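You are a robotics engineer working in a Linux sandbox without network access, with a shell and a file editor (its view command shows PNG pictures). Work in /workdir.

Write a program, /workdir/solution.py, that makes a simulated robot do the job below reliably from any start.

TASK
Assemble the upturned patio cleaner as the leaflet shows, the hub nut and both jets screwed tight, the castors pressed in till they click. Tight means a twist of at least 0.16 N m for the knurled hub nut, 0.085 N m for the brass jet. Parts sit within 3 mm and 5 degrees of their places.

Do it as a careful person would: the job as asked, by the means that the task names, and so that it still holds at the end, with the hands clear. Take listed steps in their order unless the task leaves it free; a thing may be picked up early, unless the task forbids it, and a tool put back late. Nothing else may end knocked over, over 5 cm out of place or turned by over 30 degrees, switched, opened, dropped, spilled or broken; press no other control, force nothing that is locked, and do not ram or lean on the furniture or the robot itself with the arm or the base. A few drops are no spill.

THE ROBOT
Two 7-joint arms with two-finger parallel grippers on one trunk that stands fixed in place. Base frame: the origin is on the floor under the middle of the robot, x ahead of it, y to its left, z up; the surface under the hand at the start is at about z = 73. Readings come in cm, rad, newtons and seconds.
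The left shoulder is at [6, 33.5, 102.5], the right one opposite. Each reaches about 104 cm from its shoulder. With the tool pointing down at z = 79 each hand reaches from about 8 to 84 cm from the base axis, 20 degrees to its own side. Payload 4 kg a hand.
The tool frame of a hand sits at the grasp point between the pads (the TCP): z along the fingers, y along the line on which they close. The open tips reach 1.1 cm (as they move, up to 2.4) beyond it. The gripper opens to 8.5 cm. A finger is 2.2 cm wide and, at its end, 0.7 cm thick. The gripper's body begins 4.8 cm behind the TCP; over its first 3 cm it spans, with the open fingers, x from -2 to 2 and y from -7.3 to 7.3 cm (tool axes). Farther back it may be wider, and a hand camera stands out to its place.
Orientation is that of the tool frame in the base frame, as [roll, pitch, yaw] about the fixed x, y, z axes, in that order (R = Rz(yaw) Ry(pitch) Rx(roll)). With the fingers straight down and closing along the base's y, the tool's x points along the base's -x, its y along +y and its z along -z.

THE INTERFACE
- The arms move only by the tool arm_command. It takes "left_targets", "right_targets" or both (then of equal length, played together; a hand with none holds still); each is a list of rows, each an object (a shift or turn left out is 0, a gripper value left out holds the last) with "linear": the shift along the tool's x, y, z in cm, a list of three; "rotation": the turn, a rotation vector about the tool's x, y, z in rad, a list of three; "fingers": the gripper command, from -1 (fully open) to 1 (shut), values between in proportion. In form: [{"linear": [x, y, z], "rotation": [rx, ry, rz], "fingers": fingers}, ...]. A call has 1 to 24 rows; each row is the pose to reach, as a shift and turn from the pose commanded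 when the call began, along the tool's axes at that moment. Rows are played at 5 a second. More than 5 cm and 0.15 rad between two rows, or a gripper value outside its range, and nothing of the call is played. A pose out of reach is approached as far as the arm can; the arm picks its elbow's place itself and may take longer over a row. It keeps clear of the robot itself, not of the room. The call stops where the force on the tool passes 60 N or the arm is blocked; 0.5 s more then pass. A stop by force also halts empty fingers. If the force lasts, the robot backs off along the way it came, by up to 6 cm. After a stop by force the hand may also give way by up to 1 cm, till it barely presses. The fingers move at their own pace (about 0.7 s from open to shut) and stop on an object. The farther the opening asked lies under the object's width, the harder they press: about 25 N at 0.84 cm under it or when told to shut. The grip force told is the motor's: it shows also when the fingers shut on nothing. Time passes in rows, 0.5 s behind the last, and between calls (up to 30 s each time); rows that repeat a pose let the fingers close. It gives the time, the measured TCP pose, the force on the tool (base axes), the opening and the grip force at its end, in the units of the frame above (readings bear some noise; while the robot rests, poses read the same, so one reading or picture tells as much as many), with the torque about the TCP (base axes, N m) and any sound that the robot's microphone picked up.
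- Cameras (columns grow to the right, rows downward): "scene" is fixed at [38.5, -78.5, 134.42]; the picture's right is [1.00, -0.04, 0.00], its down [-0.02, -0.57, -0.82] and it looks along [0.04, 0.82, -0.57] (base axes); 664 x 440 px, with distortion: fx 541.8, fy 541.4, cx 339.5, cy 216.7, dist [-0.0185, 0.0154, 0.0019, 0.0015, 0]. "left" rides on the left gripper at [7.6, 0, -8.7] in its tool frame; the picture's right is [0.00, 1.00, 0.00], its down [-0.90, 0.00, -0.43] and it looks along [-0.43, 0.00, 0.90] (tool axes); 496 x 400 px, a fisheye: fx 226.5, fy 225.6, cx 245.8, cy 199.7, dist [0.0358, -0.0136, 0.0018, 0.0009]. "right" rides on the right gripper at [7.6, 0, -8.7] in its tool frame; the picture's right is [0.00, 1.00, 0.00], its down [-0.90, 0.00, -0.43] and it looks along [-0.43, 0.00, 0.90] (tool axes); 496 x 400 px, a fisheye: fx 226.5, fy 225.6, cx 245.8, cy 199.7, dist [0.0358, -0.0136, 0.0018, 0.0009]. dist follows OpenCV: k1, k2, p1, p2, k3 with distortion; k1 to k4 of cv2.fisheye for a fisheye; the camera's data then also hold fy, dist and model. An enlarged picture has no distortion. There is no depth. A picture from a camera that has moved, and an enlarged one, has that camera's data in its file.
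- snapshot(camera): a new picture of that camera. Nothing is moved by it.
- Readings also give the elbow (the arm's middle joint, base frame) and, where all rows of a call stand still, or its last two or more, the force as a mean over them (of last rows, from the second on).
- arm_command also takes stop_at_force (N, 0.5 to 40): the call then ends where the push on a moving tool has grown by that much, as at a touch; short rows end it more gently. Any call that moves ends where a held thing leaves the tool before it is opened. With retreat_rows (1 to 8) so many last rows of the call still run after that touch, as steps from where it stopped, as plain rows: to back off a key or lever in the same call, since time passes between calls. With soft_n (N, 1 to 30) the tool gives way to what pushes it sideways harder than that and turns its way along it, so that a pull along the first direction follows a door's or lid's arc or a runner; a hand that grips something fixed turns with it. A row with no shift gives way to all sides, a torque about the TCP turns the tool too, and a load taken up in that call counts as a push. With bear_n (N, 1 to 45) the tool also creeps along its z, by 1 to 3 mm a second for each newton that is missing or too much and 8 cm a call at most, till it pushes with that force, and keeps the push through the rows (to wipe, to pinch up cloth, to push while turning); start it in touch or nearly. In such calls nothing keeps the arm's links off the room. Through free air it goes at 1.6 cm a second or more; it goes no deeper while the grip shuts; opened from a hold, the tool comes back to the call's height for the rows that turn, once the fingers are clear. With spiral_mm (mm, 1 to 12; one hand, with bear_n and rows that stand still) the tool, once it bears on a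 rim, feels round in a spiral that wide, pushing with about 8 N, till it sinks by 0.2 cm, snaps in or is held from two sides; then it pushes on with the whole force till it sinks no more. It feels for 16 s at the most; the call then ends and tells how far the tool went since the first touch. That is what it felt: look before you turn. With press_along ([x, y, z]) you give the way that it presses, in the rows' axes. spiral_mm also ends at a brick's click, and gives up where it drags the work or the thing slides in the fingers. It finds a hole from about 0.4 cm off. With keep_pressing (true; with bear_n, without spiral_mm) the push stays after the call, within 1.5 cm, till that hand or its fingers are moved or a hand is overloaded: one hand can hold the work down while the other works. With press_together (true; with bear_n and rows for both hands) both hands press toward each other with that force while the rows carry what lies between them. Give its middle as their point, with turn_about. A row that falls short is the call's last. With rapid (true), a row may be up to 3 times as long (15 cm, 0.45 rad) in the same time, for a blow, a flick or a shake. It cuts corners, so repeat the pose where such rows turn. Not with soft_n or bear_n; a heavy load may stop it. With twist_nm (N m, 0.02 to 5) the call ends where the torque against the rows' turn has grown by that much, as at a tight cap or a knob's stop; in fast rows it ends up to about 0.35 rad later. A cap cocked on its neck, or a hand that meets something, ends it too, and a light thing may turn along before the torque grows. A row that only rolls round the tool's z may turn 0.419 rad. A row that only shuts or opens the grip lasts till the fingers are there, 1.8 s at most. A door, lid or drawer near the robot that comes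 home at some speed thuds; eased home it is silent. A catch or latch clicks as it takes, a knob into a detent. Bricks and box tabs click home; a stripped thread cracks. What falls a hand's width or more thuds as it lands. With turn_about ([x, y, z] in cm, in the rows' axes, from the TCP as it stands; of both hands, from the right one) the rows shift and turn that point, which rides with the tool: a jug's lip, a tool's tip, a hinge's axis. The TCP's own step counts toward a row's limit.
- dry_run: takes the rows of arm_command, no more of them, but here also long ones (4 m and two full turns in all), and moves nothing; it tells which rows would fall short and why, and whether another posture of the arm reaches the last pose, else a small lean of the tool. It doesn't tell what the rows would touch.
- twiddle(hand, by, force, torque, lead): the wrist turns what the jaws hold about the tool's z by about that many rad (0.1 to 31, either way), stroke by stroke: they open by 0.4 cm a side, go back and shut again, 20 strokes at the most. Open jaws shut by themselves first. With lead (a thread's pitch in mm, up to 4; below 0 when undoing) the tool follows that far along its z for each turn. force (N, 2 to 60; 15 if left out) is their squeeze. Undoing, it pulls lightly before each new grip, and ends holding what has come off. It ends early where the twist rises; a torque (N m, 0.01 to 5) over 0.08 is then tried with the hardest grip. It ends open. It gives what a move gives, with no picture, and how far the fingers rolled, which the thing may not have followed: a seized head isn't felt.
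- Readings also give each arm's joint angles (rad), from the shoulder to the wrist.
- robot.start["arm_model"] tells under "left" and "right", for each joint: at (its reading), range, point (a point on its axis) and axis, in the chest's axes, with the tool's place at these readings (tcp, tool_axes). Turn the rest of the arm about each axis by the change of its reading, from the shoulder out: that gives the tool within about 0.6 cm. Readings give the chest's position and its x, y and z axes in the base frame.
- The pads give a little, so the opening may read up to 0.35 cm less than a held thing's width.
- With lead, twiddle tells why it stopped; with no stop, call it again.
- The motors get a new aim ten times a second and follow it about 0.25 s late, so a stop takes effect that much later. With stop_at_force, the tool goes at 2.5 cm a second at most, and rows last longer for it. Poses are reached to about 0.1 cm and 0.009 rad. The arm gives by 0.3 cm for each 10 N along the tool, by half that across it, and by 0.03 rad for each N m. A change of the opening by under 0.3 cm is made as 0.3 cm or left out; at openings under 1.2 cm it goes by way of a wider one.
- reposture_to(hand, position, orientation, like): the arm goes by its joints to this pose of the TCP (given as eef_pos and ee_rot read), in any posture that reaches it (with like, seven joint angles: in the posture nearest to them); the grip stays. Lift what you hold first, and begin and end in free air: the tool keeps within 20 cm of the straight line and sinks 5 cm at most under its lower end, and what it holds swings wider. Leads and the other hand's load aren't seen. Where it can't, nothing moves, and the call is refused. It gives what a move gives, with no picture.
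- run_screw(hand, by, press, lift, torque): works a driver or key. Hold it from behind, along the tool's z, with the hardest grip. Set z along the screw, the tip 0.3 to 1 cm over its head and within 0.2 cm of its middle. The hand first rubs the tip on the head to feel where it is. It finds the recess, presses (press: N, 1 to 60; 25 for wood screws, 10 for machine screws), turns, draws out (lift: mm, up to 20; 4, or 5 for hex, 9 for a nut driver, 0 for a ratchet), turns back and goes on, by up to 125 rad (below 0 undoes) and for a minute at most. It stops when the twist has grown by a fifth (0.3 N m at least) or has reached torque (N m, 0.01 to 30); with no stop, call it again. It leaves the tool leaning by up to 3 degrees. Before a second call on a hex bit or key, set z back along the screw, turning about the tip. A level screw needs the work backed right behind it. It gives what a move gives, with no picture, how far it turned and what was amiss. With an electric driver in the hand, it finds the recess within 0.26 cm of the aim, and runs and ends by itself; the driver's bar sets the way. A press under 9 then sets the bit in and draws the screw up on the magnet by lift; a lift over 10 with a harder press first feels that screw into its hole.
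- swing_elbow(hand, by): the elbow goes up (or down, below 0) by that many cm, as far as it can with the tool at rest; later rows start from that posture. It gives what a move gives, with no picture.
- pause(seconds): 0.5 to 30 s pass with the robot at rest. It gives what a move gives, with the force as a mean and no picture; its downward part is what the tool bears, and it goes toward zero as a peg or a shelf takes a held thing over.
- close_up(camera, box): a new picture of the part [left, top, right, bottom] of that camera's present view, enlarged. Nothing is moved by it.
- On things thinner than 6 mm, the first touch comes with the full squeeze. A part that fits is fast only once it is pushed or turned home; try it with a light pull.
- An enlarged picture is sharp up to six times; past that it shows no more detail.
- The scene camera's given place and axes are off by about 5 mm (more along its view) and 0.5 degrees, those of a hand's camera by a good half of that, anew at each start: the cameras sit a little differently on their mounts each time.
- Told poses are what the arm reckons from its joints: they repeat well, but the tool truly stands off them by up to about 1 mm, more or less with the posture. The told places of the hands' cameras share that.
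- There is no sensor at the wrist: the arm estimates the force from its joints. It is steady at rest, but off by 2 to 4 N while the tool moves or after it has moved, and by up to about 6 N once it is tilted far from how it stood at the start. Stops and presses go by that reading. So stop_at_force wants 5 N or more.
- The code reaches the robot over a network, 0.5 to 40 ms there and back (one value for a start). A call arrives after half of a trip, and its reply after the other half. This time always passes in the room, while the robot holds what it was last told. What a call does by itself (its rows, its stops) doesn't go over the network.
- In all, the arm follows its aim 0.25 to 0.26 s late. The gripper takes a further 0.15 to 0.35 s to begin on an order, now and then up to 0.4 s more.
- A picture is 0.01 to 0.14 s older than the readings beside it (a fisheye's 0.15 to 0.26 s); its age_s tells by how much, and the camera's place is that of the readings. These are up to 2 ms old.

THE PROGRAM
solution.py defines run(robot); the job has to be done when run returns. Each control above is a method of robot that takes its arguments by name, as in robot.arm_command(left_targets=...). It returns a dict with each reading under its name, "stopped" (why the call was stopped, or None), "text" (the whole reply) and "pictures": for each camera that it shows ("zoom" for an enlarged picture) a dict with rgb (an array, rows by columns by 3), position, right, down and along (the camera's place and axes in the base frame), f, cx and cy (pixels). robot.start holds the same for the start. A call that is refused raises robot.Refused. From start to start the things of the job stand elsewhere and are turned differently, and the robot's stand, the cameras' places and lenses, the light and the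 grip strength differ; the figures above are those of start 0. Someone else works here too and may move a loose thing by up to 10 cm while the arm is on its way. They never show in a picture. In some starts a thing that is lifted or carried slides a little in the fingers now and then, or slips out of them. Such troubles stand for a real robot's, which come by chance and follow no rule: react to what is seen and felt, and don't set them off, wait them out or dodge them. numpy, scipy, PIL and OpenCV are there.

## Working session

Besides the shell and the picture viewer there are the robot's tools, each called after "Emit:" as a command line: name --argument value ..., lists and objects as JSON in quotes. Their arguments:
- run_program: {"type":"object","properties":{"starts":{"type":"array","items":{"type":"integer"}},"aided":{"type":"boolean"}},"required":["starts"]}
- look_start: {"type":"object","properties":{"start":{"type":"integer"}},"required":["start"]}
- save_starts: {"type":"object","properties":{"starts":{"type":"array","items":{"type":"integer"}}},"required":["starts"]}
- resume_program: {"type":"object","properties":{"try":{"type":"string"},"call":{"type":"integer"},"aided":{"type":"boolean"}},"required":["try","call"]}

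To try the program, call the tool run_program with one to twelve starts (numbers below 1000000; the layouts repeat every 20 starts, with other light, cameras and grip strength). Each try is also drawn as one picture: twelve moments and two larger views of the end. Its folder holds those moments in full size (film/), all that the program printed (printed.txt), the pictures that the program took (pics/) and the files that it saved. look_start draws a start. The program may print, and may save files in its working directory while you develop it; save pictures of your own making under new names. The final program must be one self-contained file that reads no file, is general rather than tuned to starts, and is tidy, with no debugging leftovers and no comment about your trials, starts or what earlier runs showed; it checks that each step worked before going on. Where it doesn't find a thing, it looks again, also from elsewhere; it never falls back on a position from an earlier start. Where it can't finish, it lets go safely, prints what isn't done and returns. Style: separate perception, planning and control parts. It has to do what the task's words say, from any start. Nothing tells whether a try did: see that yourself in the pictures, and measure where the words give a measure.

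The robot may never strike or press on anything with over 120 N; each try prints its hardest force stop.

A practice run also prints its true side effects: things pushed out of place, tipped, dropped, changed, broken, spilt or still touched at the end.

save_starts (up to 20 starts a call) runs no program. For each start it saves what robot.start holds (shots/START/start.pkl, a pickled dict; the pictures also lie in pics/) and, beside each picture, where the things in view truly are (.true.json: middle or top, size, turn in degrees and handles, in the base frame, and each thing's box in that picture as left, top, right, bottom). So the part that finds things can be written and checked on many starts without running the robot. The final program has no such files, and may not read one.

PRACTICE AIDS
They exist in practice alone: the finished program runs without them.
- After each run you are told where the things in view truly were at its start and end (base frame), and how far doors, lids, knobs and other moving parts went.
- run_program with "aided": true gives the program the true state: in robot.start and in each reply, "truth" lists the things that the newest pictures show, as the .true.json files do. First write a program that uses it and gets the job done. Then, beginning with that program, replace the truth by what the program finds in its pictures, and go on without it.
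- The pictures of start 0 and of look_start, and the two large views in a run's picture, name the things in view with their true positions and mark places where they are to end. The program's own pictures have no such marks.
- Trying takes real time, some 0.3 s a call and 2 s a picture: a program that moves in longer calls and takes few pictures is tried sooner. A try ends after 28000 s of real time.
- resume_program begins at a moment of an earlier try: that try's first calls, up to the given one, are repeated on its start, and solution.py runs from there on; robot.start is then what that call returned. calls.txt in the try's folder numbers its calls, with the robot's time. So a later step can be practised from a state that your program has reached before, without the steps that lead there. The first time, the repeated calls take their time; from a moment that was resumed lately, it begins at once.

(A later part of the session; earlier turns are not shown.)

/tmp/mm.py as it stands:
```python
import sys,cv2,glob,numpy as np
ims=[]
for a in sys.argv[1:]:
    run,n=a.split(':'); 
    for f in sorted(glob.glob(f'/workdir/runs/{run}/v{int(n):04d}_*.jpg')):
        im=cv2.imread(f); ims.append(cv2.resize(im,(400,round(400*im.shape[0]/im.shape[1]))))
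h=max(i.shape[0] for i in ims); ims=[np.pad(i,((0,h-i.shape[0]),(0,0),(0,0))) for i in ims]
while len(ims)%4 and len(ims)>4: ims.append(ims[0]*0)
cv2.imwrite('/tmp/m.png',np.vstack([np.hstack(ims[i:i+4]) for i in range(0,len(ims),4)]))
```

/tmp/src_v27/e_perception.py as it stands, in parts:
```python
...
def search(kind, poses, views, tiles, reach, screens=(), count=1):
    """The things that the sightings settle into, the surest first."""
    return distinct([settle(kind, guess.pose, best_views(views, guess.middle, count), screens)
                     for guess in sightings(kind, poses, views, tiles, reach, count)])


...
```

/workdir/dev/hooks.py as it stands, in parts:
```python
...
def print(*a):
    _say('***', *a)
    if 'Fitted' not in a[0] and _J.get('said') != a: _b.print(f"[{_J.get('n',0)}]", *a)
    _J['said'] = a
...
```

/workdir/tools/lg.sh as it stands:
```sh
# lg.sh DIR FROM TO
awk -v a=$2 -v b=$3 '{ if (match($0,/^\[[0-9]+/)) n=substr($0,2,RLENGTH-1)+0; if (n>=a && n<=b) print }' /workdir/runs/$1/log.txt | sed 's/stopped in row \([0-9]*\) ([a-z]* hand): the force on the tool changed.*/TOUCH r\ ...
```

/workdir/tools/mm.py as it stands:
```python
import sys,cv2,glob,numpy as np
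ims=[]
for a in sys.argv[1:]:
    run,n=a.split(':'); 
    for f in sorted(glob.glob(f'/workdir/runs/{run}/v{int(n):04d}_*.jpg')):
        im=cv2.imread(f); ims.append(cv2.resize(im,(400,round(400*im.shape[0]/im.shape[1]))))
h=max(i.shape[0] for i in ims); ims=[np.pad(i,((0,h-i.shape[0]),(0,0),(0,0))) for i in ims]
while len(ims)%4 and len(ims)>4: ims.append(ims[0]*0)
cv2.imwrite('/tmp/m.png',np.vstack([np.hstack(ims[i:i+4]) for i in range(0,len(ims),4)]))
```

```bash
cd /workdir && cat > tools/slips.py <<'E'
import re,glob,sys,collections,numpy as np
C=collections.Counter(); N=collections.Counter()
for f in sorted(glob.glob('/workdir/runs/0*_start*/log.txt')):
    run=f.split('/')[-2]; b=int(run[:3])
    if b<int(sys.argv[1]): continue
    L=open(f).read().split('\n')
    if not L[0].startswith('[0 '): continue
    N[b]+=1; ch=None
    for i,l in enumerate(L):
        if 'CHOOSE' in l: ch=l
        if 'Setback' in l and 'left the fingers' in l:
            kind=re.search(r'the (.*) left the',l)[1]; C[b,kind]+=1; n=int(l[1:].split()[0])
            prev=[p for p in L[max(0,i-4):i] if 'gap' in p and ' F ' in p]
            if not prev or len(sys.argv)<3: continue
            p=prev[-1]; pos=np.array(eval(re.search(r'(\[[-\d., ]+\]) F',p)[1]))
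            tr=[re.search(r'\[([-\d. ]+)\]',q[10:].split('TRUE')[1])[1].split() for q in L[max(0,i-5):i+6] if 'TRUE' in q and kind.split()[-1] in q]
            end=np.array(tr[-1],float) if tr else None
            print(run[:3],run[9:],n,kind.split()[-1],'rep' if 'reposture' in p else 'lin','STOP' if 'STOPOVER' in ch else '',re.search(r'grasp [\d.]+',ch)[0],pos.round().astype(int),end is not None and (round(np.hypot(*(end-pos)[:2])),round(end[2])))
print({b:(N[b],{k[1].split()[-1]:v for k,v in C.items() if k[0]==b}) for b in N if N[b]>3})
E
python3 tools/slips.py 20; python3 tools/slips.py 37 v | head -40
```

```text
{34: (10, {'jet': 1}), 35: (6, {'castor': 2}), 36: (6, {'bar': 1, 'jet': 1}), 37: (10, {'bearing': 3}), 40: (10, {'castor': 11, 'bearing': 1}), 42: (10, {'castor': 4, 'nut': 2, 'jet': 3}), 46: (10, {'nut': 1, 'jet': 3, 'bearing': 5, 'castor': 4})}
037 104 77 bearing lin  grasp 1.72 [36 34 86] False
037 106 80 bearing lin  grasp 1.41 [53 25 86] (2, 74)
037 108 79 bearing rep  grasp 1.42 [54  7 86] (17, 75)
040 111 698 castor lin  grasp 0.71 [41 13 85] (3, 74)
040 111 1014 castor lin  grasp 0.71 [41 15 85] (2, 74)
040 111 1211 castor rep  grasp 1.00 [36 16 85] (5, 74)
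040 111 1438 castor rep  grasp 0.71 [ 30 -26  92] (14, 74)
040 116 82 bearing rep  grasp 1.42 [54  5 86] (5, 74)
040 116 1252 castor rep  grasp 0.71 [37 -9 91] (9, 74)
040 118 445 castor rep  grasp 1.31 [ 63 -22  84] (14, 74)
040 118 862 castor lin STOP grasp 0.63 [ 67 -12  83] False
040 118 970 castor rep STOP grasp 0.71 [ 67 -14  86] (3, 75)
040 118 1086 castor rep STOP grasp 1.02 [ 65 -21  85] (5, 74)
040 118 1774 castor lin  grasp 1.00 [ 37 -21  85] (3, 74)
042 122 454 castor rep  grasp 1.25 [45 -5 85] (4, 74)
042 124 179 nut rep  grasp 0.86 [45 10 85] (4, 74)
042 124 259 nut lin  grasp 0.86 [48 12 82] False
042 124 405 jet lin  grasp 1.32 [25 -3 85] (11, 74)
042 125 305 jet rep  grasp 1.32 [ 44 -12  86] (3, 74)
042 125 589 castor lin STOP grasp 0.51 [30  0 85] (7, 75)
042 126 242 jet lin  grasp 1.22 [ 49 -14  85] (3, 74)
042 126 663 castor lin  grasp 0.71 [ 40 -17  85] (4, 74)
042 127 640 castor rep STOP grasp 0.44 [29 16 85] (9, 74)
046 132 175 nut lin  grasp 0.86 [59  6 83] (3, 74)
046 132 413 jet rep  grasp 1.33 [31 -2 84] (44, 1)
046 133 353 jet lin  grasp 1.33 [ 37 -14  92] (130, 1)
046 135 246 jet rep  grasp 1.32 [58 -7 85] (19, 74)
046 136 94 bearing lin  grasp 1.42 [53  3 78] (0, 75)
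046 136 667 castor lin  grasp 1.00 [63 23 83] (5, 74)
046 139 81 bearing lin  grasp 1.42 [54 14 84] (1, 74)
046 144 79 bearing rep  grasp 1.72 [44 15 86] (1, 74)
046 150 152 bearing lin  grasp 1.42 [60 26 85] (1, 74)
046 150 248 bearing lin  grasp 1.43 [48  8 80] (0, 75)
046 150 826 castor lin STOP grasp 0.91 [33 28 79] (7, 1)
046 150 917 castor rep STOP grasp 1.33 [37 31 85] (7, 74)
046 150 1210 castor rep  grasp 0.76 [40 -1 92] (16, 74)
{37: (10, {'bearing': 3}), 40: (10, {'castor': 11, 'bearing': 1}), 42: (10, {'castor': 4, 'nut': 2, 'jet': 3}), 46: (10, {'nut': 1, 'jet': 3, 'bearing': 5, 'castor': 4})}
```

```bash
cd /workdir && echo == 150; sh tools/lg.sh 046_start150 805 827 215 | grep -v "seat s\| part " | tail -5;  sh tools/lg.sh 046_start150 560 663 170 | grep "held\|CHOOSE\|TRUE\|Setb" | tail -8; echo == 134; sh tools/lg.sh 046_start134 300 329 150 | grep -v "seat s\| part " | tail -9; grep "stance castor" runs/046_start134/log.txt | awk '{printf "%s %s; ",$1,$(NF-1)}'; echo; echo == 133;  sh tools/lg.sh 046_start133 108 127 150 | grep -v " part " | tail -9
```

```text
== 150
[826] TRUE castor [22.1 24.4 70.2] 85.0 tilt 19
[826] {'sf': 12.0} [33.25, 27.65, 78.53] F [1.4, -0.5, 0.0] gap 1.87 stopped in row 4 (left hand): the held thing left the tool; the commanded pose is now the measured one
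[826] *** Setback: the castor left the fingers
[827] TRUE castor [27.4 31.9 1. ] 93.0 tilt 83
[827] {} [33.25, 27.66, 78.54] F [1.5, -0.5, 0.0] gap 2.45 heard: thud
[657] TRUE patio cleaner deck [48.2 9.2 75.9] -91.0 tilt 0
[657] TRUE ball bearing [48.2 9.2 74.8] 120.0 tilt 0
[657] TRUE seal collar [48.2 9.2 75.9] 39.0 tilt 0
[657] TRUE spray bar [48.1 9.2 76.9] -91.0 tilt 2
[657] TRUE knurled hub nut [48.2 9.2 78.3] -37.0 tilt 0
[657] TRUE brass jet [48. 1.3 77.7] -2.0 tilt 2
[660] held s0.73 [0.02 0.03 0.01 0. 0.12 0.01] gap [1.84]
[662] *** Setback: the brass jet can't be fitted as it is held
== 134
[305] swung True | deck s0.51 [-0.41 0.9 -0.01 0.03] play -5.7
[309] held s0.74 [0.01 0.04 0.01 0.01 0.01 0. ] gap [1.85]
[314] held s0.70 [-0.05 -0.02 -0.03 -0. -0. -0. ] gap [1.85]
[319] held s0.72 [ 0.02 0.01 0.01 -0. -0. -0. ] gap [1.85]
[323] release [-0.02 -0.02 0.41] F [0.6, -2.0, 3.8]
[324] TRUE brass jet [47.6 0.7 78.1] 148.0 tilt 1
[328] stance brass jet [ 0.96 -0.41 0.62] lean 0.031 yaw 1 s0.53
[328] *** Setback: the brass jet doesn't sit right
[329] CHOOSE brass jet [47.58 -0.25 78.39] right cost 1.41 w1.60 grasp 1.00 spare 1.4 pick tilt 14d camyaw -90 place tilt 13d camyaw -61 [48. 0.74 76.
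[635 -61; [642 -61; [653 1; [658 0; [668 0; [718 -74; [726 -75; [737 -3; [741 -3; [751 5; [755 4; [765 14; [772 13; [782 13; [843 165; [848 165; [859 3; [863 3; [873 -0; [878 -0; [888 -0; [948 91; [954 90; [965 -1; [970 -1; [980 -1; 
== 133
[120] seat s0.84 [-0.01 -0.02 -0.01 0. -0. 0. ] deckz 72.97 | deck s0.62 [ 0.01 0.03 0.02 -0. ] play 0.0
[122] {'sf': 6.0} [48.81, 7.43, 77.89] F [0.1, -0.1, 0.8] gap 2.77 TOUCH r13
[123] {'bear_n': 9.0} [48.83, 7.41, 77.87] F [-2.4, 1.5, 10.0] gap 2.77 
[124] {'bear_n': 9.0, 'spiral_mm': 4.0} [48.91, 7.33, 77.9] F [2.1, -2.2, 7.3] gap 2.77 the left tool went since the first touch: [0.05, -0.05, 0.01]
[125] {'bear_n': 9.0, 'spiral_mm': 4.0} [48.87, 7.19, 77.88] F [0.5, -3.7, 9.1] gap 2.77 the left tool went since the first touch: [-0.03, -0.13, 0.0]
[126] {'bear_n': 9.0, 'spiral_mm': 4.0} [48.87, 7.15, 77.88] F [0.2, 4.5, 8.7] gap 2.77 the left tool went since the first touch: [0.01, -0.04, 0.0]
[126] *** Setback: the blue collar doesn't go onto its seat
[127] TRUE patio cleaner deck [48.7 7. 75.9] -89.0 tilt 0
[127] TRUE ball bearing [48.7 7. 74.8] -56.0 tilt 0
```

```bash
cd /workdir && grep -E "CHOOSE|held|TRUE castor" runs/046_start150/log.txt | awk '{n=substr($1,2)+0; if (n>780 && n<827) print}' | cut -c1-220; sh tools/lg.sh 046_start150 575 586 150 | grep "held"; sh tools/lg.sh 046_start134 285 324 190 | grep "seat\|CHOOSE\|swung"; python3 tools/mm.py 046_start134:305 046_start134:321 046_start134:328 046_start150:584 046_start150:660
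```

```text
[791 1466s c298]    TRUE castor [58.5 18.6 77. ] -45.0 tilt 0
[792 1468s c298]    TRUE castor [58.1 18.5 77. ] -91.0 tilt 0
[812 1491s c302] CHOOSE castor [31.57 18.63 73.91] left cost 3.74 w5.96 grasp 0.91 spare 1.4 pick tilt 17d camyaw -53 place tilt 18d camyaw -45 [30.79 26.03 74.07] STOPOVER
[826 1518s c303]    TRUE castor [22.1 24.4 70.2] 85.0 tilt 19
[826 1518s c303]    arm_command {'stop_at_force': 12.0} [33.25, 27.65, 78.53] F [1.4, -0.5, 0.0] gap 1.87 stopped in row 4 (left hand): the held thing left the tool; the commanded pose is now the measured one
[579] held s0.64 [-0.02 -0.03 -0.03 -0. 0. -0. ] gap [1.58]
[584] held s0.31 [ 0.01 -0.02 -0.02 -0. 0. -0. ] gap [1.58]
[286] seat s0.41 [ 0.02 -0.53 0. 0.01 -0. 0. ] deckz 73.07 | deck s0.54 [ 0.07 -0.1 0.08 -0. ] play 0.7
[291] seat s0.40 [-0.05 -0.21 -0.02 0.01 -0. -0.01] deckz 73.06 | deck s0.54 [-0.04 0.49 0.01 0. ] play 1.1
[296] seat s0.54 [ 0.01 -0.4 -0.03 0.01 0. -0. ] deckz 73.05 | deck s0.60 [ 0.06 0.22 0. -0. ] play 1.1
[301] seat s0.40 [-0.02 -0.48 0.03 0. -0. -0. ] deckz 73.09 | deck s0.53 [ 0.01 0.37 0.05 -0. ] play 0.2
[305] swung True | deck s0.51 [-0.41 0.9 -0.01 0.03] play -5.7
[311] seat s0.51 [-0.08 0.08 -0.05 0.01 -0. -0.01] deckz 73.06 | deck s0.56 [ 0.01 0.54 -0.04 0. ] play 0.7
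[316] seat s0.39 [-0.02 -0.46 -0. 0.01 0. -0. ] deckz 73.09 | deck s0.53 [ 0.07 -0.09 0.07 0. ] play 1.1
[321] seat s0.43 [-0.05 -0.43 0.01 0. -0. -0.01] deckz 73.07 | deck s0.54 [ 0.01 0.46 -0.02 0. ] play -0.2
```

View /tmp/m.png

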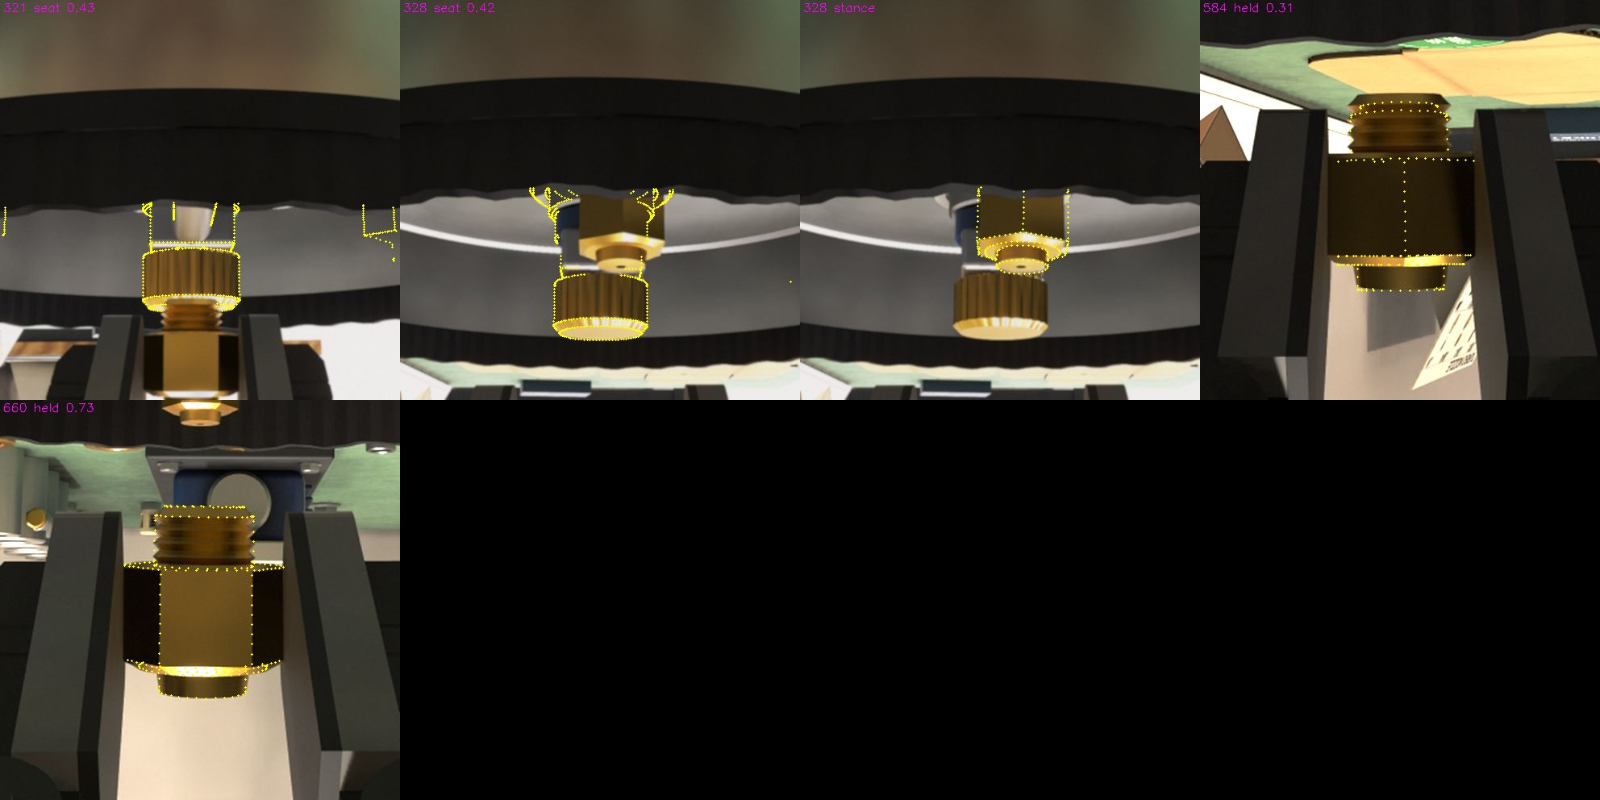

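```bash
cd /workdir && wc -l src/* && cat src/g_planning*
```

```text
   141 src/a_geometry.py
   159 src/b_solids.py
   231 src/c_models.py
   235 src/d_vision.py
   475 src/e_perception.py
    64 src/f_kinematics.py
   481 src/g_planning.py
   226 src/h_control.py
   585 src/i_task.py
  2597 total


HOVER = 9.5
CLOSE_LOOK = 3.0
PAD_CLEARANCE = 0.09
WRIST = 31.0
DEAD_END = 12.0
SLIDE_LENGTHS = (0.5, 0.8, 1.05, 1.3, 1.8, 3.2)
EYE = (7.6, 0.0, -8.7)
LEANING_TILTS = (0.0, -0.25, 0.25, -0.5, 0.5)
HINGE_TILT = 0.6
TURNING_TILTS = (0.0, -0.3, 0.3, -0.61, 0.61, -0.785, 0.785, -0.96, 0.96)


@dataclasses.dataclass(eq=False)
class Goal:
    """A pose to leave a part in: on a seat, or on the table if there is none."""

    pose: np.ndarray
    seat: Seat = None
    cost: float = 0.0


@dataclasses.dataclass(eq=False)
class Grasp:
    """The tool's pose in a part's frame, the part's width there, and how much wider the fingers open.

    A part with a hinge, a frame in its own, swings on the pads about that frame's y till it is the other way up.
    """

    tool: np.ndarray
    width: float
    cost: float = 0.0
    spare: float = 1.4
    hinge: np.ndarray = None

    def swung(self, share=1.0):
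        """The tool's pose in the part's frame after this share of the swing."""
        if self.hinge is None:
            return self.tool
        return self.hinge @ turn(y=share * (HINGE_TILT - math.pi)) @ inverse(self.hinge) @ self.tool


@dataclasses.dataclass(eq=False)
class Move:
    arm: object
    part: Thing
    grasp: Grasp
    goal: Goal
    cost: float


@dataclasses.dataclass(eq=False)
class Slide(Move):
    """A move along the ground: the fingers go a level approach, press, pinch or push the part, and go a stroke."""

    manner: str
    approach: np.ndarray
    stroke: np.ndarray


def trailing_yaw(deck):
    """The castors' yaw in the deck's frame: along the bar, wheels to the right as in the leaflet."""
    return 0.0 if deck.pose[1, 0] > 0 else math.pi


def seat_goals(bench, seats):
    goals = []
    for seat in seats:
        for index, yaw in enumerate(yaws(2 if seat.kind is BAR else 24)):
            pose = bench.home(seat) @ turn(z=trailing_yaw(bench.deck)) @ yaw
            goals.append(Goal(pose, seat, 0.3 if seat.kind is CASTOR and index else 0.0))
    return goals


def deepest(axes, offsets, width, floors):
    """For pads shifted across the tool by each offset: how far their tips may reach along it.

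    axes is the tool's frame in the part's; floors lists poses of the part, each with a height to stay above.
    """
    depths = np.full(len(offsets), np.inf)
    for pose, floor in floors:
        across, closing, along, height = (pose @ axes)[2]
        room = height + across * offsets - abs(across) * PAD_HALF_WIDTH - abs(closing) * (width / 2 + 1.0) - floor
        depths = np.minimum(depths, room / max(-along, 0.01))
    return depths


def pad_place(grip, axes, floors):
    """Where across and along the fingers the pads cover most of a grip's faces, and how well."""
    offsets = span(-1.0, 1.0, 0.05)
    places = np.c_[offsets, 0 * offsets, np.minimum(deepest(axes, offsets, grip.width, floors), 1.6)]
    half_x, half_z = grip.patch
    faces = apply(inverse(axes) @ grip.place, grid(np.linspace(-half_x, half_x, 5), [0.0],
                                                   np.linspace(-half_z, half_z, 5)))
    inside = np.minimum(PAD_HALF_WIDTH - abs(faces[:, 0] - places[:, :1]), places[:, 2:] - faces[:, 2])
    cover = np.clip(inside + 0.1, 0, 0.7).mean(1) / 0.7 - 0.03 * abs(offsets)
    return places[cover.argmax()], cover.max()


def firm_grasps(part, goal, floors):
    """The ways to hold a part by its kind's grips, as it lies and in the goal's attitude."""
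    turning = likeness(part.pose, goal) < 0.9
    for grip, side in itertools.product(part.kind.grips, (1, -1)):
        across = side * (part.pose @ grip.place)[:3, 1]
        if max(abs(across[2]), abs((goal @ grip.place)[2, 1])) > (0.4 if len(part.kind.grips) == 1 else 0.15):
            continue
        down = unit(across * across[2] - UP)
        upright = frame(apply(part.pose, grip.place[:3, 3]), np.c_[np.cross(across, down), across, down])
        for tilt in TURNING_TILTS if turning else LEANING_TILTS:
            axes = inverse(part.pose) @ upright @ turn(y=tilt)
            if (goal @ axes)[2, 2] < -0.5:
                place, cover = pad_place(grip, axes, floors)
                if cover > 0.15:
                    yield Grasp(axes @ shift(*place) @ shift(z=-tip_depth(grip.width)), grip.width,
                                2 * (1 - cover) + 2 * (not turning) * tilt ** 2)


def makeshift_grasps(part, goal, floors, least_hold=0.3):
    """The ways to pinch a part between any two opposite spots, good for carrying it to a better place."""
    cloud = part.kind.shape.cloud
    cloud = cloud[::len(cloud) // 2500 + 1]
    lengthwise = heading(part.pose[:3, 0 if part.kind is BAR or abs(part.pose[2, 2]) > 0.7 else 2])
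    for yaw, tilt in itertools.product(lengthwise + np.arange(12) * math.pi / 12, (0.0, -0.3, 0.3, -0.6, 0.6)):
        axes = inverse(part.pose) @ pointing_down(part.middle, yaw) @ turn(y=tilt)
        if (goal @ axes)[2, 2] > -0.5:
            continue
        x, y, z = apply(inverse(axes), cloud).T
        offsets = span(max(x.min() - 0.6, -4.2), min(x.max() + 0.6, 4.2), max(0.3, np.ptp(x) / 20))
        for offset, depth in zip(offsets, np.minimum(deepest(axes, offsets, 3.0, floors), z.min() + 3.3)):
            inside = np.minimum(PAD_HALF_WIDTH - abs(x - offset), depth - z)
            between = np.flatnonzero(inside > -0.25)
            if len(between) < 10:
                continue
            low, high = y[between].min(), y[between].max()
            touches = [between[abs(y[between] - side) < 0.05] for side in (low, high)]
            hold = min(np.percentile(inside[touch], 60) for touch in touches)
            skew = math.dist(*((x[touch].mean(), z[touch].mean()) for touch in touches)) / (high - low + 0.01)
            if hold > least_hold and skew < 0.3 and 0.7 < high - low < 6.2:
                tool = axes @ shift(offset, (low + high) / 2, depth - tip_depth(high - low))
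                cost = 0.8 + 2 * max(0.7 - hold, 0) + 3 * skew + 0.1 * abs(offset) + tilt ** 2
                yield from (Grasp(tool @ side, high - low, cost) for side in yaws(2))


def hinged_grasps(floors):
    """The ways to hold an upturned bar by one boss, with the hand leaning away from the rest of it."""
    for grip, side in itertools.product(BOSS_GRIPS, yaws(2)):
        axes = grip.place @ turn(y=-HINGE_TILT) @ side
        place, cover = pad_place(grip, axes, floors)
        if cover > 0.15:
            yield Grasp(axes @ shift(*place) @ shift(z=-tip_depth(grip.width)), grip.width, 1 - cover, hinge=grip.place)


def pinches(part, ground):
    """The ways to pinch a part where there is little room, if only with the pads' edges."""
    for grasp in makeshift_grasps(part, part.pose, [(part.pose, ground + PAD_CLEARANCE)], least_hold=0.0):
        yield dataclasses.replace(grasp, spare=0.7)


def presses(part):
    """The ways to set the shut fingers on a part's top, as grasps of no width."""
    cloud = apply(part.pose, part.kind.shape.cloud)
    top = cloud[cloud[:, 2] > cloud[:, 2].max() - 0.12]
    for spot in top[np.unique(np.round(top[:, :2] / 0.7), axis=0, return_index=True)[1]][:24]:
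        for yaw, offset in itertools.product(np.arange(16) * math.pi / 8, (0.0, -0.8, 0.8)):
            tool = pointing_down(spot + tip_depth(0.0) * UP, yaw) @ shift(offset)
            cost = 0.3 * abs(offset) + min(0.3 * part.away(tool[:3, 3]), 1.0)
            yield Grasp(inverse(part.pose) @ tool, 0.0, cost, spare=0.0)


def pushes(part, ground, ahead):
    """The ways to set the shut fingers, or one open finger, at a part's back, leaning to reach under things."""
    back = ((apply(part.pose, part.kind.shape.cloud) - part.middle) @ ahead).min()
    for (gap, tilt), side in itertools.product(((0.0, 0.0), (0.0, 0.3), (OPEN, 0.45), (OPEN, 0.6)), yaws(2)):
        tool = pointing_down((*part.middle[:2], ground), heading(ahead)) @ turn(y=-tilt) @ side
        tool = tool @ turn(z=QUARTER * (gap > 0))
        tips = grid((-PAD_HALF_WIDTH, PAD_HALF_WIDTH), (-gap / 2, gap / 2), [tip_depth(gap)]) @ tool[:3, :3].T
        height = 0.2 + 0.7 * math.sin(tilt) * (gap > 0)
        step = (back - np.sort(tips @ ahead)[1 if gap else -1]) * ahead + (height - tips[:, 2].min()) * UP
        yield Grasp(inverse(part.pose) @ shift(*step) @ tool, gap, 1.0 + tilt, spare=0.0)


def grasps(part, ground, goal):
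    """The ways to hold a part that keep the pads clear where it lies and at the goal."""
    floors = [(part.pose, ground + PAD_CLEARANCE), (goal.pose, TABLE + PAD_CLEARANCE)]
    if goal.seat:
        keep_off = part.kind.keep_off + 0.5 * (part.kind is JET and lean(part.pose) < 0.4)
        return list(firm_grasps(part, goal.pose, [*floors, (np.eye(4), keep_off)]))
    if part.kind is BAR and likeness(part.pose, goal.pose) < -0.5:
        return list(hinged_grasps(floors[:1]))
    return [*firm_grasps(part, goal.pose, floors), *makeshift_grasps(part, goal.pose, floors)]


def tipped(kind, pose, angle):
    """A part's pose on the table after it is tipped toward its nearest rest by up to this angle."""
    rest = max(kind.rests, key=lambda rest: likeness(rest, pose))
    spin = rotation_vector(swing(pose[:3, :3] @ rest[2, :3], UP))
    middle = shift(*apply(pose, kind.middle))
    pose = middle @ turn(*unit(spin) * min(angle, np.linalg.norm(spin))) @ inverse(middle) @ pose
    return raised(pose, TABLE - Thing(kind, pose).bottom)


def fallen(kind, pose):
    """The part as it will lie when it is let go in this pose."""
    nearly = 0.5 < max(likeness(rest, pose) for rest in kind.rests) < 0.98
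    return Thing(kind, tipped(kind, pose, math.pi) if nearly else pose)


def descent(pose, tool, hinge):
    """The tool's poses on the way down to a part's pose on the table.

    A hanging bar is lowered in an arc about its far end, which is drawn along a little so that it can't jam.
    """
    if hinge is None:
        return [raised(pose @ tool, height) for height in (HOVER, 1.5)]
    pivot = shift(*(pose @ hinge)[:3, 3])
    along = unit((pose - pivot)[:3, 3] * (1, 1, 0))
    return [shift(*BAR_SWING * (1.2 * (1 - math.cos(angle)) * along + 0.97 * math.sin(angle) * UP)) @ pivot
            @ turn(*min(angle, 1.3) * np.cross(along, UP)) @ inverse(pivot) @ pose @ tool
            for angle in span(0.09, QUARTER, 0.25)[::-1]]


def resting_poses(part):
    """The poses to lay a part down in: usual ones or half way there, or tipped that way, or else as it lies."""
    kind = part.kind
    best = max(likeness(rest, part.pose) for rest in kind.rests)
    poses = [rest for rest in kind.rests if likeness(rest, part.pose) > best - 1e-6]
    if best < -0.5 and kind is not BAR:
        poses = [fall for fall in kind.falls if abs(likeness(fall, part.pose)) < 0.3]
    if poses:
        yield all_round(poses[0], 12)
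    for angle in (0.0,) if best < -0.5 else (0.7, 0.0) if best < 0.9 else ():
        yield all_round(shift(*-part.middle[:2], -TABLE) @ tipped(kind, part.pose, angle), 12)


class Relief:
    """Heights over the table of what a hand has to keep off, with a small margin unless it is to fit snugly."""

    def __init__(self, things, clutter, snug, spared=()):
        self.points = np.vstack([np.zeros((0, 3)), *(apply(thing.pose, thing.kind.shape.cloud) for thing in things)])
        heights = np.zeros(MAP_SIZE, np.float32)
        np.maximum.at(heights, map_cells(self.points), (self.points[:, 2] - TABLE).astype(np.float32))
        self.everything = cv2.dilate(np.maximum(heights, clutter), disc(1.0 / MAP_CELL))
        for point, radius in spared:
            cv2.circle(heights, tuple(int(cell) for cell in map_cells(point))[::-1], round(radius / MAP_CELL), 0.0, -1)
        self.snug = snug
        self.bare = heights
        self.tight = cv2.dilate(heights, disc(0.2 / MAP_CELL))
        self.roomy = cv2.dilate(heights, disc(0.8 / MAP_CELL))
        self.clutter = cv2.dilate(clutter, disc(0.4 / MAP_CELL))

    def undersides(self):
        """How far down things reach toward the table or the deck's floor; zero where there are none."""
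        points = self.points[self.points[:, 2] > TABLE + DECK_FLOOR + 0.1]
        heights = np.full(MAP_SIZE, 99.0, np.float32)
        np.minimum.at(heights, map_cells(points), (points[:, 2] - TABLE).astype(np.float32))
        return cv2.erode(heights, disc(0.3 / MAP_CELL)) * (heights < 99.0)

    def covers(self, part):
        """Whether something hangs over a part, so that it can't be lifted."""
        points = apply(part.pose, part.kind.shape.cloud)
        return self.undersides[map_cells(points)].max() > points[:, 2].max() - TABLE - 0.1

    def cost(self, points, ducking=False):
        """Infinite if these points are in or, unless ducking, under something, else more the less room they have."""
        cells, heights = map_cells(points), points[:, 2] - TABLE
        if ducking:
            heights = np.where(heights < self.undersides[cells], np.inf, heights)
        tight, roomy, clutter = ((layer[cells] - heights).max() for layer in (
            self.bare if ducking or self.snug else self.tight, self.roomy, self.clutter))
        grazes = 0.3 * math.sqrt((self.tight[cells] > heights).sum()) if self.snug else 0.0
        return math.inf if tight > -0.02 else grazes + 1.5 * min(max(roomy, 0), 1) + 2.0 * min(max(clutter, 0), 4)

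    def room(self):
        """The level distances from all that stands higher than the deck's floor."""
        free = np.maximum(self.tight, self.clutter) < DECK_FLOOR + 0.1
        return cv2.distanceTransform(free.astype(np.uint8), cv2.DIST_L2, 5) * MAP_CELL

    def blocking(self, starts, ends):
        """How far something stands up into each of these lines of sight."""
        points = starts + span(0.05, 0.6, 0.025)[:, None, None] * (ends - starts)
        return np.clip((self.tight[map_cells(points)] + TABLE - points[..., 2]).max(0), 0, 2)

    def headroom(self, points):
        return (points[..., 2] - TABLE - self.everything[map_cells(points)]).min()


def spread(poses, points):
    """The points as carried by each of the poses."""
    return points @ poses[:, :3, :3].transpose(0, 2, 1) + poses[:, None, :3, 3]


def in_line(tools, pose):
    """Which of the tool poses lie about straight above or below this one."""
    cosines = ((tools[:, :3, :3] * pose[:3, :3]).sum((1, 2)) - 1) / 2
    return (np.hypot(*(tools[:, :2, 3] - pose[:2, 3]).T) < 1.5) & (cosines > math.cos(0.14))


class Planner:
    """Chooses arms, grasps and ways for one state of the bench."""

    def __init__(self, bench, without=None, seats=(), snug=False):
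        things = [thing for thing in bench.things if thing is not without]
        spared = [(bench.home(seat)[:3, 3], 1.3 if seat.kind is JET else 2.35) for seat in seats]
        self.bench = bench
        self.relief = Relief(things, bench.clutter, snug)
        self.relief_round_seats = Relief(things, bench.clutter, False, spared) if spared else self.relief
        self.placings = {}

    def costs(self, arm, tools, widths, spare=0.0, at_seat=False):
        """The cost of coming straight down to each of these tool poses; infinite where that can't be done."""
        tools, relief = np.array(tools), self.relief_round_seats if at_seat else self.relief
        costs = np.array([relief.cost(apply(tool, hand_points(round(width, 1), round(width + spare, 1))))
                          for tool, width in zip(tools, np.broadcast_to(widths, len(tools)))])
        wrists = tools[:, :3, 3] - WRIST * tools[:, :3, 2]
        costs[(wrists[:, 0] < 18) | (arm.sign * wrists[:, 1] < -36)] = np.inf
        free = np.flatnonzero(np.isfinite(costs))
        if len(free):
            above = shift(z=HOVER) @ tools[free]
            joints, margin = arm.kinematics.solve(above)
            margin = np.minimum(margin, arm.kinematics.solve(tools[free], joints)[1])
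            eyes, tips = spread(tools[free], np.array([EYE, (0.0, 0.0, 1.8)])).swapaxes(0, 1)
            steepness = np.arccos(unit(eyes + HOVER * UP - tools[free, :3, 3])[:, 2])
            mishaps = sum(in_line(tools[free], pose) for pose in arm.mishaps)
            costs[free] += (np.where(margin < 0.12, np.inf, 3 * np.maximum(0.5 - margin, 0))
                            + 0.5 * (1 + tools[free, 2, 2]) + 0.6 * np.maximum(steepness - 0.6, 0)
                            + 0.04 * abs(joints - arm.joints).sum(1) - 0.5 * in_line(tools[free], arm.pose)
                            + 0.01 * np.maximum(-arm.sign * wrists[free, 1], 0) + 1.0 * mishaps ** 2
                            + relief.blocking(tips, eyes + CLOSE_LOOK * UP))
        return costs

    def arc_costs(self, arm, ways):
        """The cost of following each of these rows of tool poses."""
        joints, margin = None, np.inf
        for poses in ways.swapaxes(0, 1):
            joints, reached = arm.kinematics.solve(poses, joints)
            margin = np.minimum(margin, reached)
        headroom = np.array([self.relief.headroom(spread(way[:-1], hand_points(2.0))) for way in ways])
        return np.where((margin > 0.15) & (headroom > 0.5), 3 * np.maximum(0.5 - margin, 0), np.inf)

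    def placing(self, arm, grasp, goals):
        """The best goal for a part held in this grasp, and its cost."""
        tool = grasp.swung()
        key = (arm.side, (tool.round(2) + 0.0).tobytes(), id(goals))
        if key not in self.placings:
            tools = [raised(goal.pose @ tool, goal.seat.slack if goal.seat else 0.0) for goal in goals]
            costs = self.costs(arm, tools, grasp.width, 1.0, at_seat=goals[0].seat is not None)
            costs += [goal.cost for goal in goals]
            if grasp.hinge is not None:
                costs += self.arc_costs(arm, np.array([descent(goal.pose, tool, grasp.hinge) for goal in goals]))
            self.placings[key] = (goals[costs.argmin()], costs.min(), goals)
        return self.placings[key][:2]

    def transfer(self, arms, part, goals):
        """The cheapest way to take a part to one of the goals in one go, or None."""
        if self.relief.covers(part):
            return None
        ground = part.bottom + 0.15 if self.bench.is_aloft(part) else self.bench.ground(part.middle)
        for height in (0.0, 0.5):
            move = self.cheapest(arms, part, grasps(part, ground + height, goals[0]), goals)
            if move:
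                return move
        return None

    def cheapest(self, arms, part, options, goals):
        """The cheapest move with one of these grasps, or None."""
        moves = []
        for arm, (spare, extra) in itertools.product(arms if options else (), ((1.4, 0.0), (0.7, 0.7))):
            if any(move.cost < 1.5 + extra for move in moves if move.arm is arm):
                continue
            costs = self.costs(arm, [part.pose @ grasp.tool for grasp in options],
                               [grasp.width for grasp in options], spare)
            costs += [grasp.cost + extra + 0.2 * arm.parked for grasp in options]
            for index in np.argsort(costs)[:6]:
                if np.isfinite(costs[index]):
                    goal, cost = self.placing(arm, options[index], goals)
                    grasp = dataclasses.replace(options[index], spare=spare)
                    moves.append(Move(arm, part, grasp, goal, costs[index] + cost))
        return min((move for move in moves if np.isfinite(move.cost)), key=lambda move: move.cost, default=None)

    def free_places(self, kind, poses, near):
        """Rounds of places on the table for a part, one in each of these poses, the roomiest and nearest first."""
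        room = cv2.distanceTransform((self.relief.everything == 0).astype(np.uint8), cv2.DIST_L2, 5) * MAP_CELL
        spots = grid(span(26, 64, 1.0), span(-32, 36, 1.0), [TABLE])
        outline = kind.shape.cloud[::len(kind.shape.cloud) // 150]
        rooms = np.array([room[map_cells(spots[:, None] + apply(pose, outline))].min(1) for pose in poses])
        worths = np.where(rooms > 0.5, np.minimum(rooms, 4.0) - 0.05 * np.linalg.norm(spots - near, axis=1), -np.inf)
        for _ in range(5):
            best = spots[worths.argmax(1)]
            yield [shift(*spot) @ pose for spot, pose, worth in zip(best, poses, worths.max(1)) if worth > -np.inf]
            worths[np.linalg.norm(spots - best[:, None], axis=2) < 10] = -np.inf

    def onward_cost(self, arms, part, goals):
        """The cost of going on to the goals from a stop, which is high where that takes another stop."""
        move = self.transfer(arms, part, goals)
        if move:
            return move.cost
        if part.kind is BAR and part.pose[2, 2] < -0.5:
            tools = [part.pose @ grasp.tool for grasp in hinged_grasps([(part.pose, TABLE + PAD_CLEARANCE)])]
            return DEAD_END + min(6.0, *(self.costs(arm, tools, BOSS_GRIPS[0].width, 1.4).min() for arm in arms))
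        return DEAD_END

    def detour(self, arms, part, goals):
        """The cheapest way to put a part where it can better be taken to the goals from, with its choice of stops."""
        for poses in () if self.relief.covers(part) else resting_poses(part):
            stops, move = [], None
            for places in self.free_places(part.kind, poses, part.middle):
                stops = stops + [Goal(pose, cost=self.onward_cost(arms, fallen(part.kind, pose), goals))
                                 for pose in places if not is_near(pose, part.pose, 2.0, 0.3)]
                move = self.transfer(arms, part, stops) if stops else None
                if move and move.cost < 8.0:
                    break
            if move:
                return move, stops
        return None, []

    def slides(self, arms, part, manner, options, approach, strokes):
        """The ways to slide a part, with the fingers set down in the best of these grasps, but an approach away."""
        def fingers(grasp):
            gaps = round(grasp.width, 1), round(grasp.width + grasp.spare, 1)
            return apply(part.pose @ grasp.tool, hand_points(*gaps))

        back = inverse(part.pose) @ shift(*-approach) @ part.pose
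        options = [dataclasses.replace(grasp, tool=back @ grasp.tool) for grasp in options]
        ducking = manner != "press"
        ranks = [grasp.cost + self.relief.cost(fingers(grasp) + approach, ducking) for grasp in options]
        options = [options[index] for index in np.argsort(ranks)[:60] if np.isfinite(ranks[index])]
        for arm in arms if options else ():
            costs = self.costs(arm, [part.pose @ grasp.tool for grasp in options],
                               [grasp.width for grasp in options], options[0].spare)
            costs += [grasp.cost + 3.0 * self.bench.vain_slides.count((part.kind, manner)) for grasp in options]
            for index, stroke in itertools.product(np.argsort(costs)[:min(8, np.isfinite(costs).sum())], strokes):
                sweep = sum(self.relief.cost(fingers(options[index]) + approach + share * stroke, ducking)
                            for share in (0.0, 0.35, 0.7, 1.0))
                yield Slide(arm, part, options[index], Goal(shift(*stroke) @ part.pose), costs[index] + 0.2 * sweep,
                            manner, approach, stroke)

    def free(self, arms, part):
        """The best way to slide a part that can't be taken toward the open, or None."""
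        cloud = apply(part.pose, part.kind.shape.cloud[::len(part.kind.shape.cloud) // 150])

        def gain(stroke):
            rooms = self.relief.room[map_cells(cloud + np.multiply.outer((0.0, 0.5, 1.0), stroke[None]))]
            return np.where(rooms > 0, np.sqrt(rooms), -4.0).mean(1) @ (-3, 1, 2)

        rays = [[stroke for stroke in np.outer(SLIDE_LENGTHS, level(index * math.pi / 8)) if gain(stroke) > 0.3]
                for index in range(16)]
        ground = self.bench.ground(part.middle)
        holds = list(pinches(part, ground))
        moves = list(self.slides(arms, part, "press", presses(part), np.zeros(3), sum(rays, [])))
        for strokes in filter(None, rays):
            ahead = unit(strokes[0])
            long_strokes = [stroke for stroke in strokes if stroke @ ahead > 1]
            moves += self.slides(arms, part, "pinch", holds, -ahead, long_strokes)
            for run_up in (0.4, 1.2):
                moves += self.slides(arms, part, "push", pushes(part, ground, ahead), run_up * ahead, strokes)
        flat_topped = abs(part.pose[2, 2]) > 0.95 and part.kind not in (JET, CASTOR)
        for move in moves:
            move.cost -= (2.0 if move.manner != "press" or flat_topped else 0.7) * gain(move.stroke)
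        return min((move for move in moves if np.isfinite(move.cost)), key=lambda move: move.cost, default=None)

    def route(self, arm, target):
        """How far to rise before crossing to a pose, and the postures to cross through; None if out of reach."""
        points, best = arm.bulk, None
        for height in (0.0, 12.0, 17.0, 22.0, 28.0):
            rises = [max(0.0, TABLE + height - apply(pose, points)[:, 2].min()) for pose in (arm.pose, target)]
            start, start_margin = arm.kinematics.solve([raised(arm.pose, rises[0])], arm.joints)
            end, end_margin = arm.kinematics.solve([raised(target, rises[1])])
            if start_margin[0] < -0.3 or end_margin[0] < 0:
                continue
            way = arm.kinematics.forward(np.linspace(start[0], end[0], 30))[0]
            headroom = self.relief.headroom(spread(way, points))
            ends = min(self.relief.headroom(apply(pose, points)) for pose in (arm.pose, target))
            if best is None or headroom > best[0] + 0.5:
                steps = max(1, math.ceil((abs(end - start)[0] / (0.7, 0.7, 0.7, 0.7, 0.7, 0.7, 1.7)).max()))
                best = headroom, rises, np.linspace(start[0], end[0], steps + 1)[1:]
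            if headroom > min(2.0, ends - 0.3):
                break
        return best and best[1:]
```

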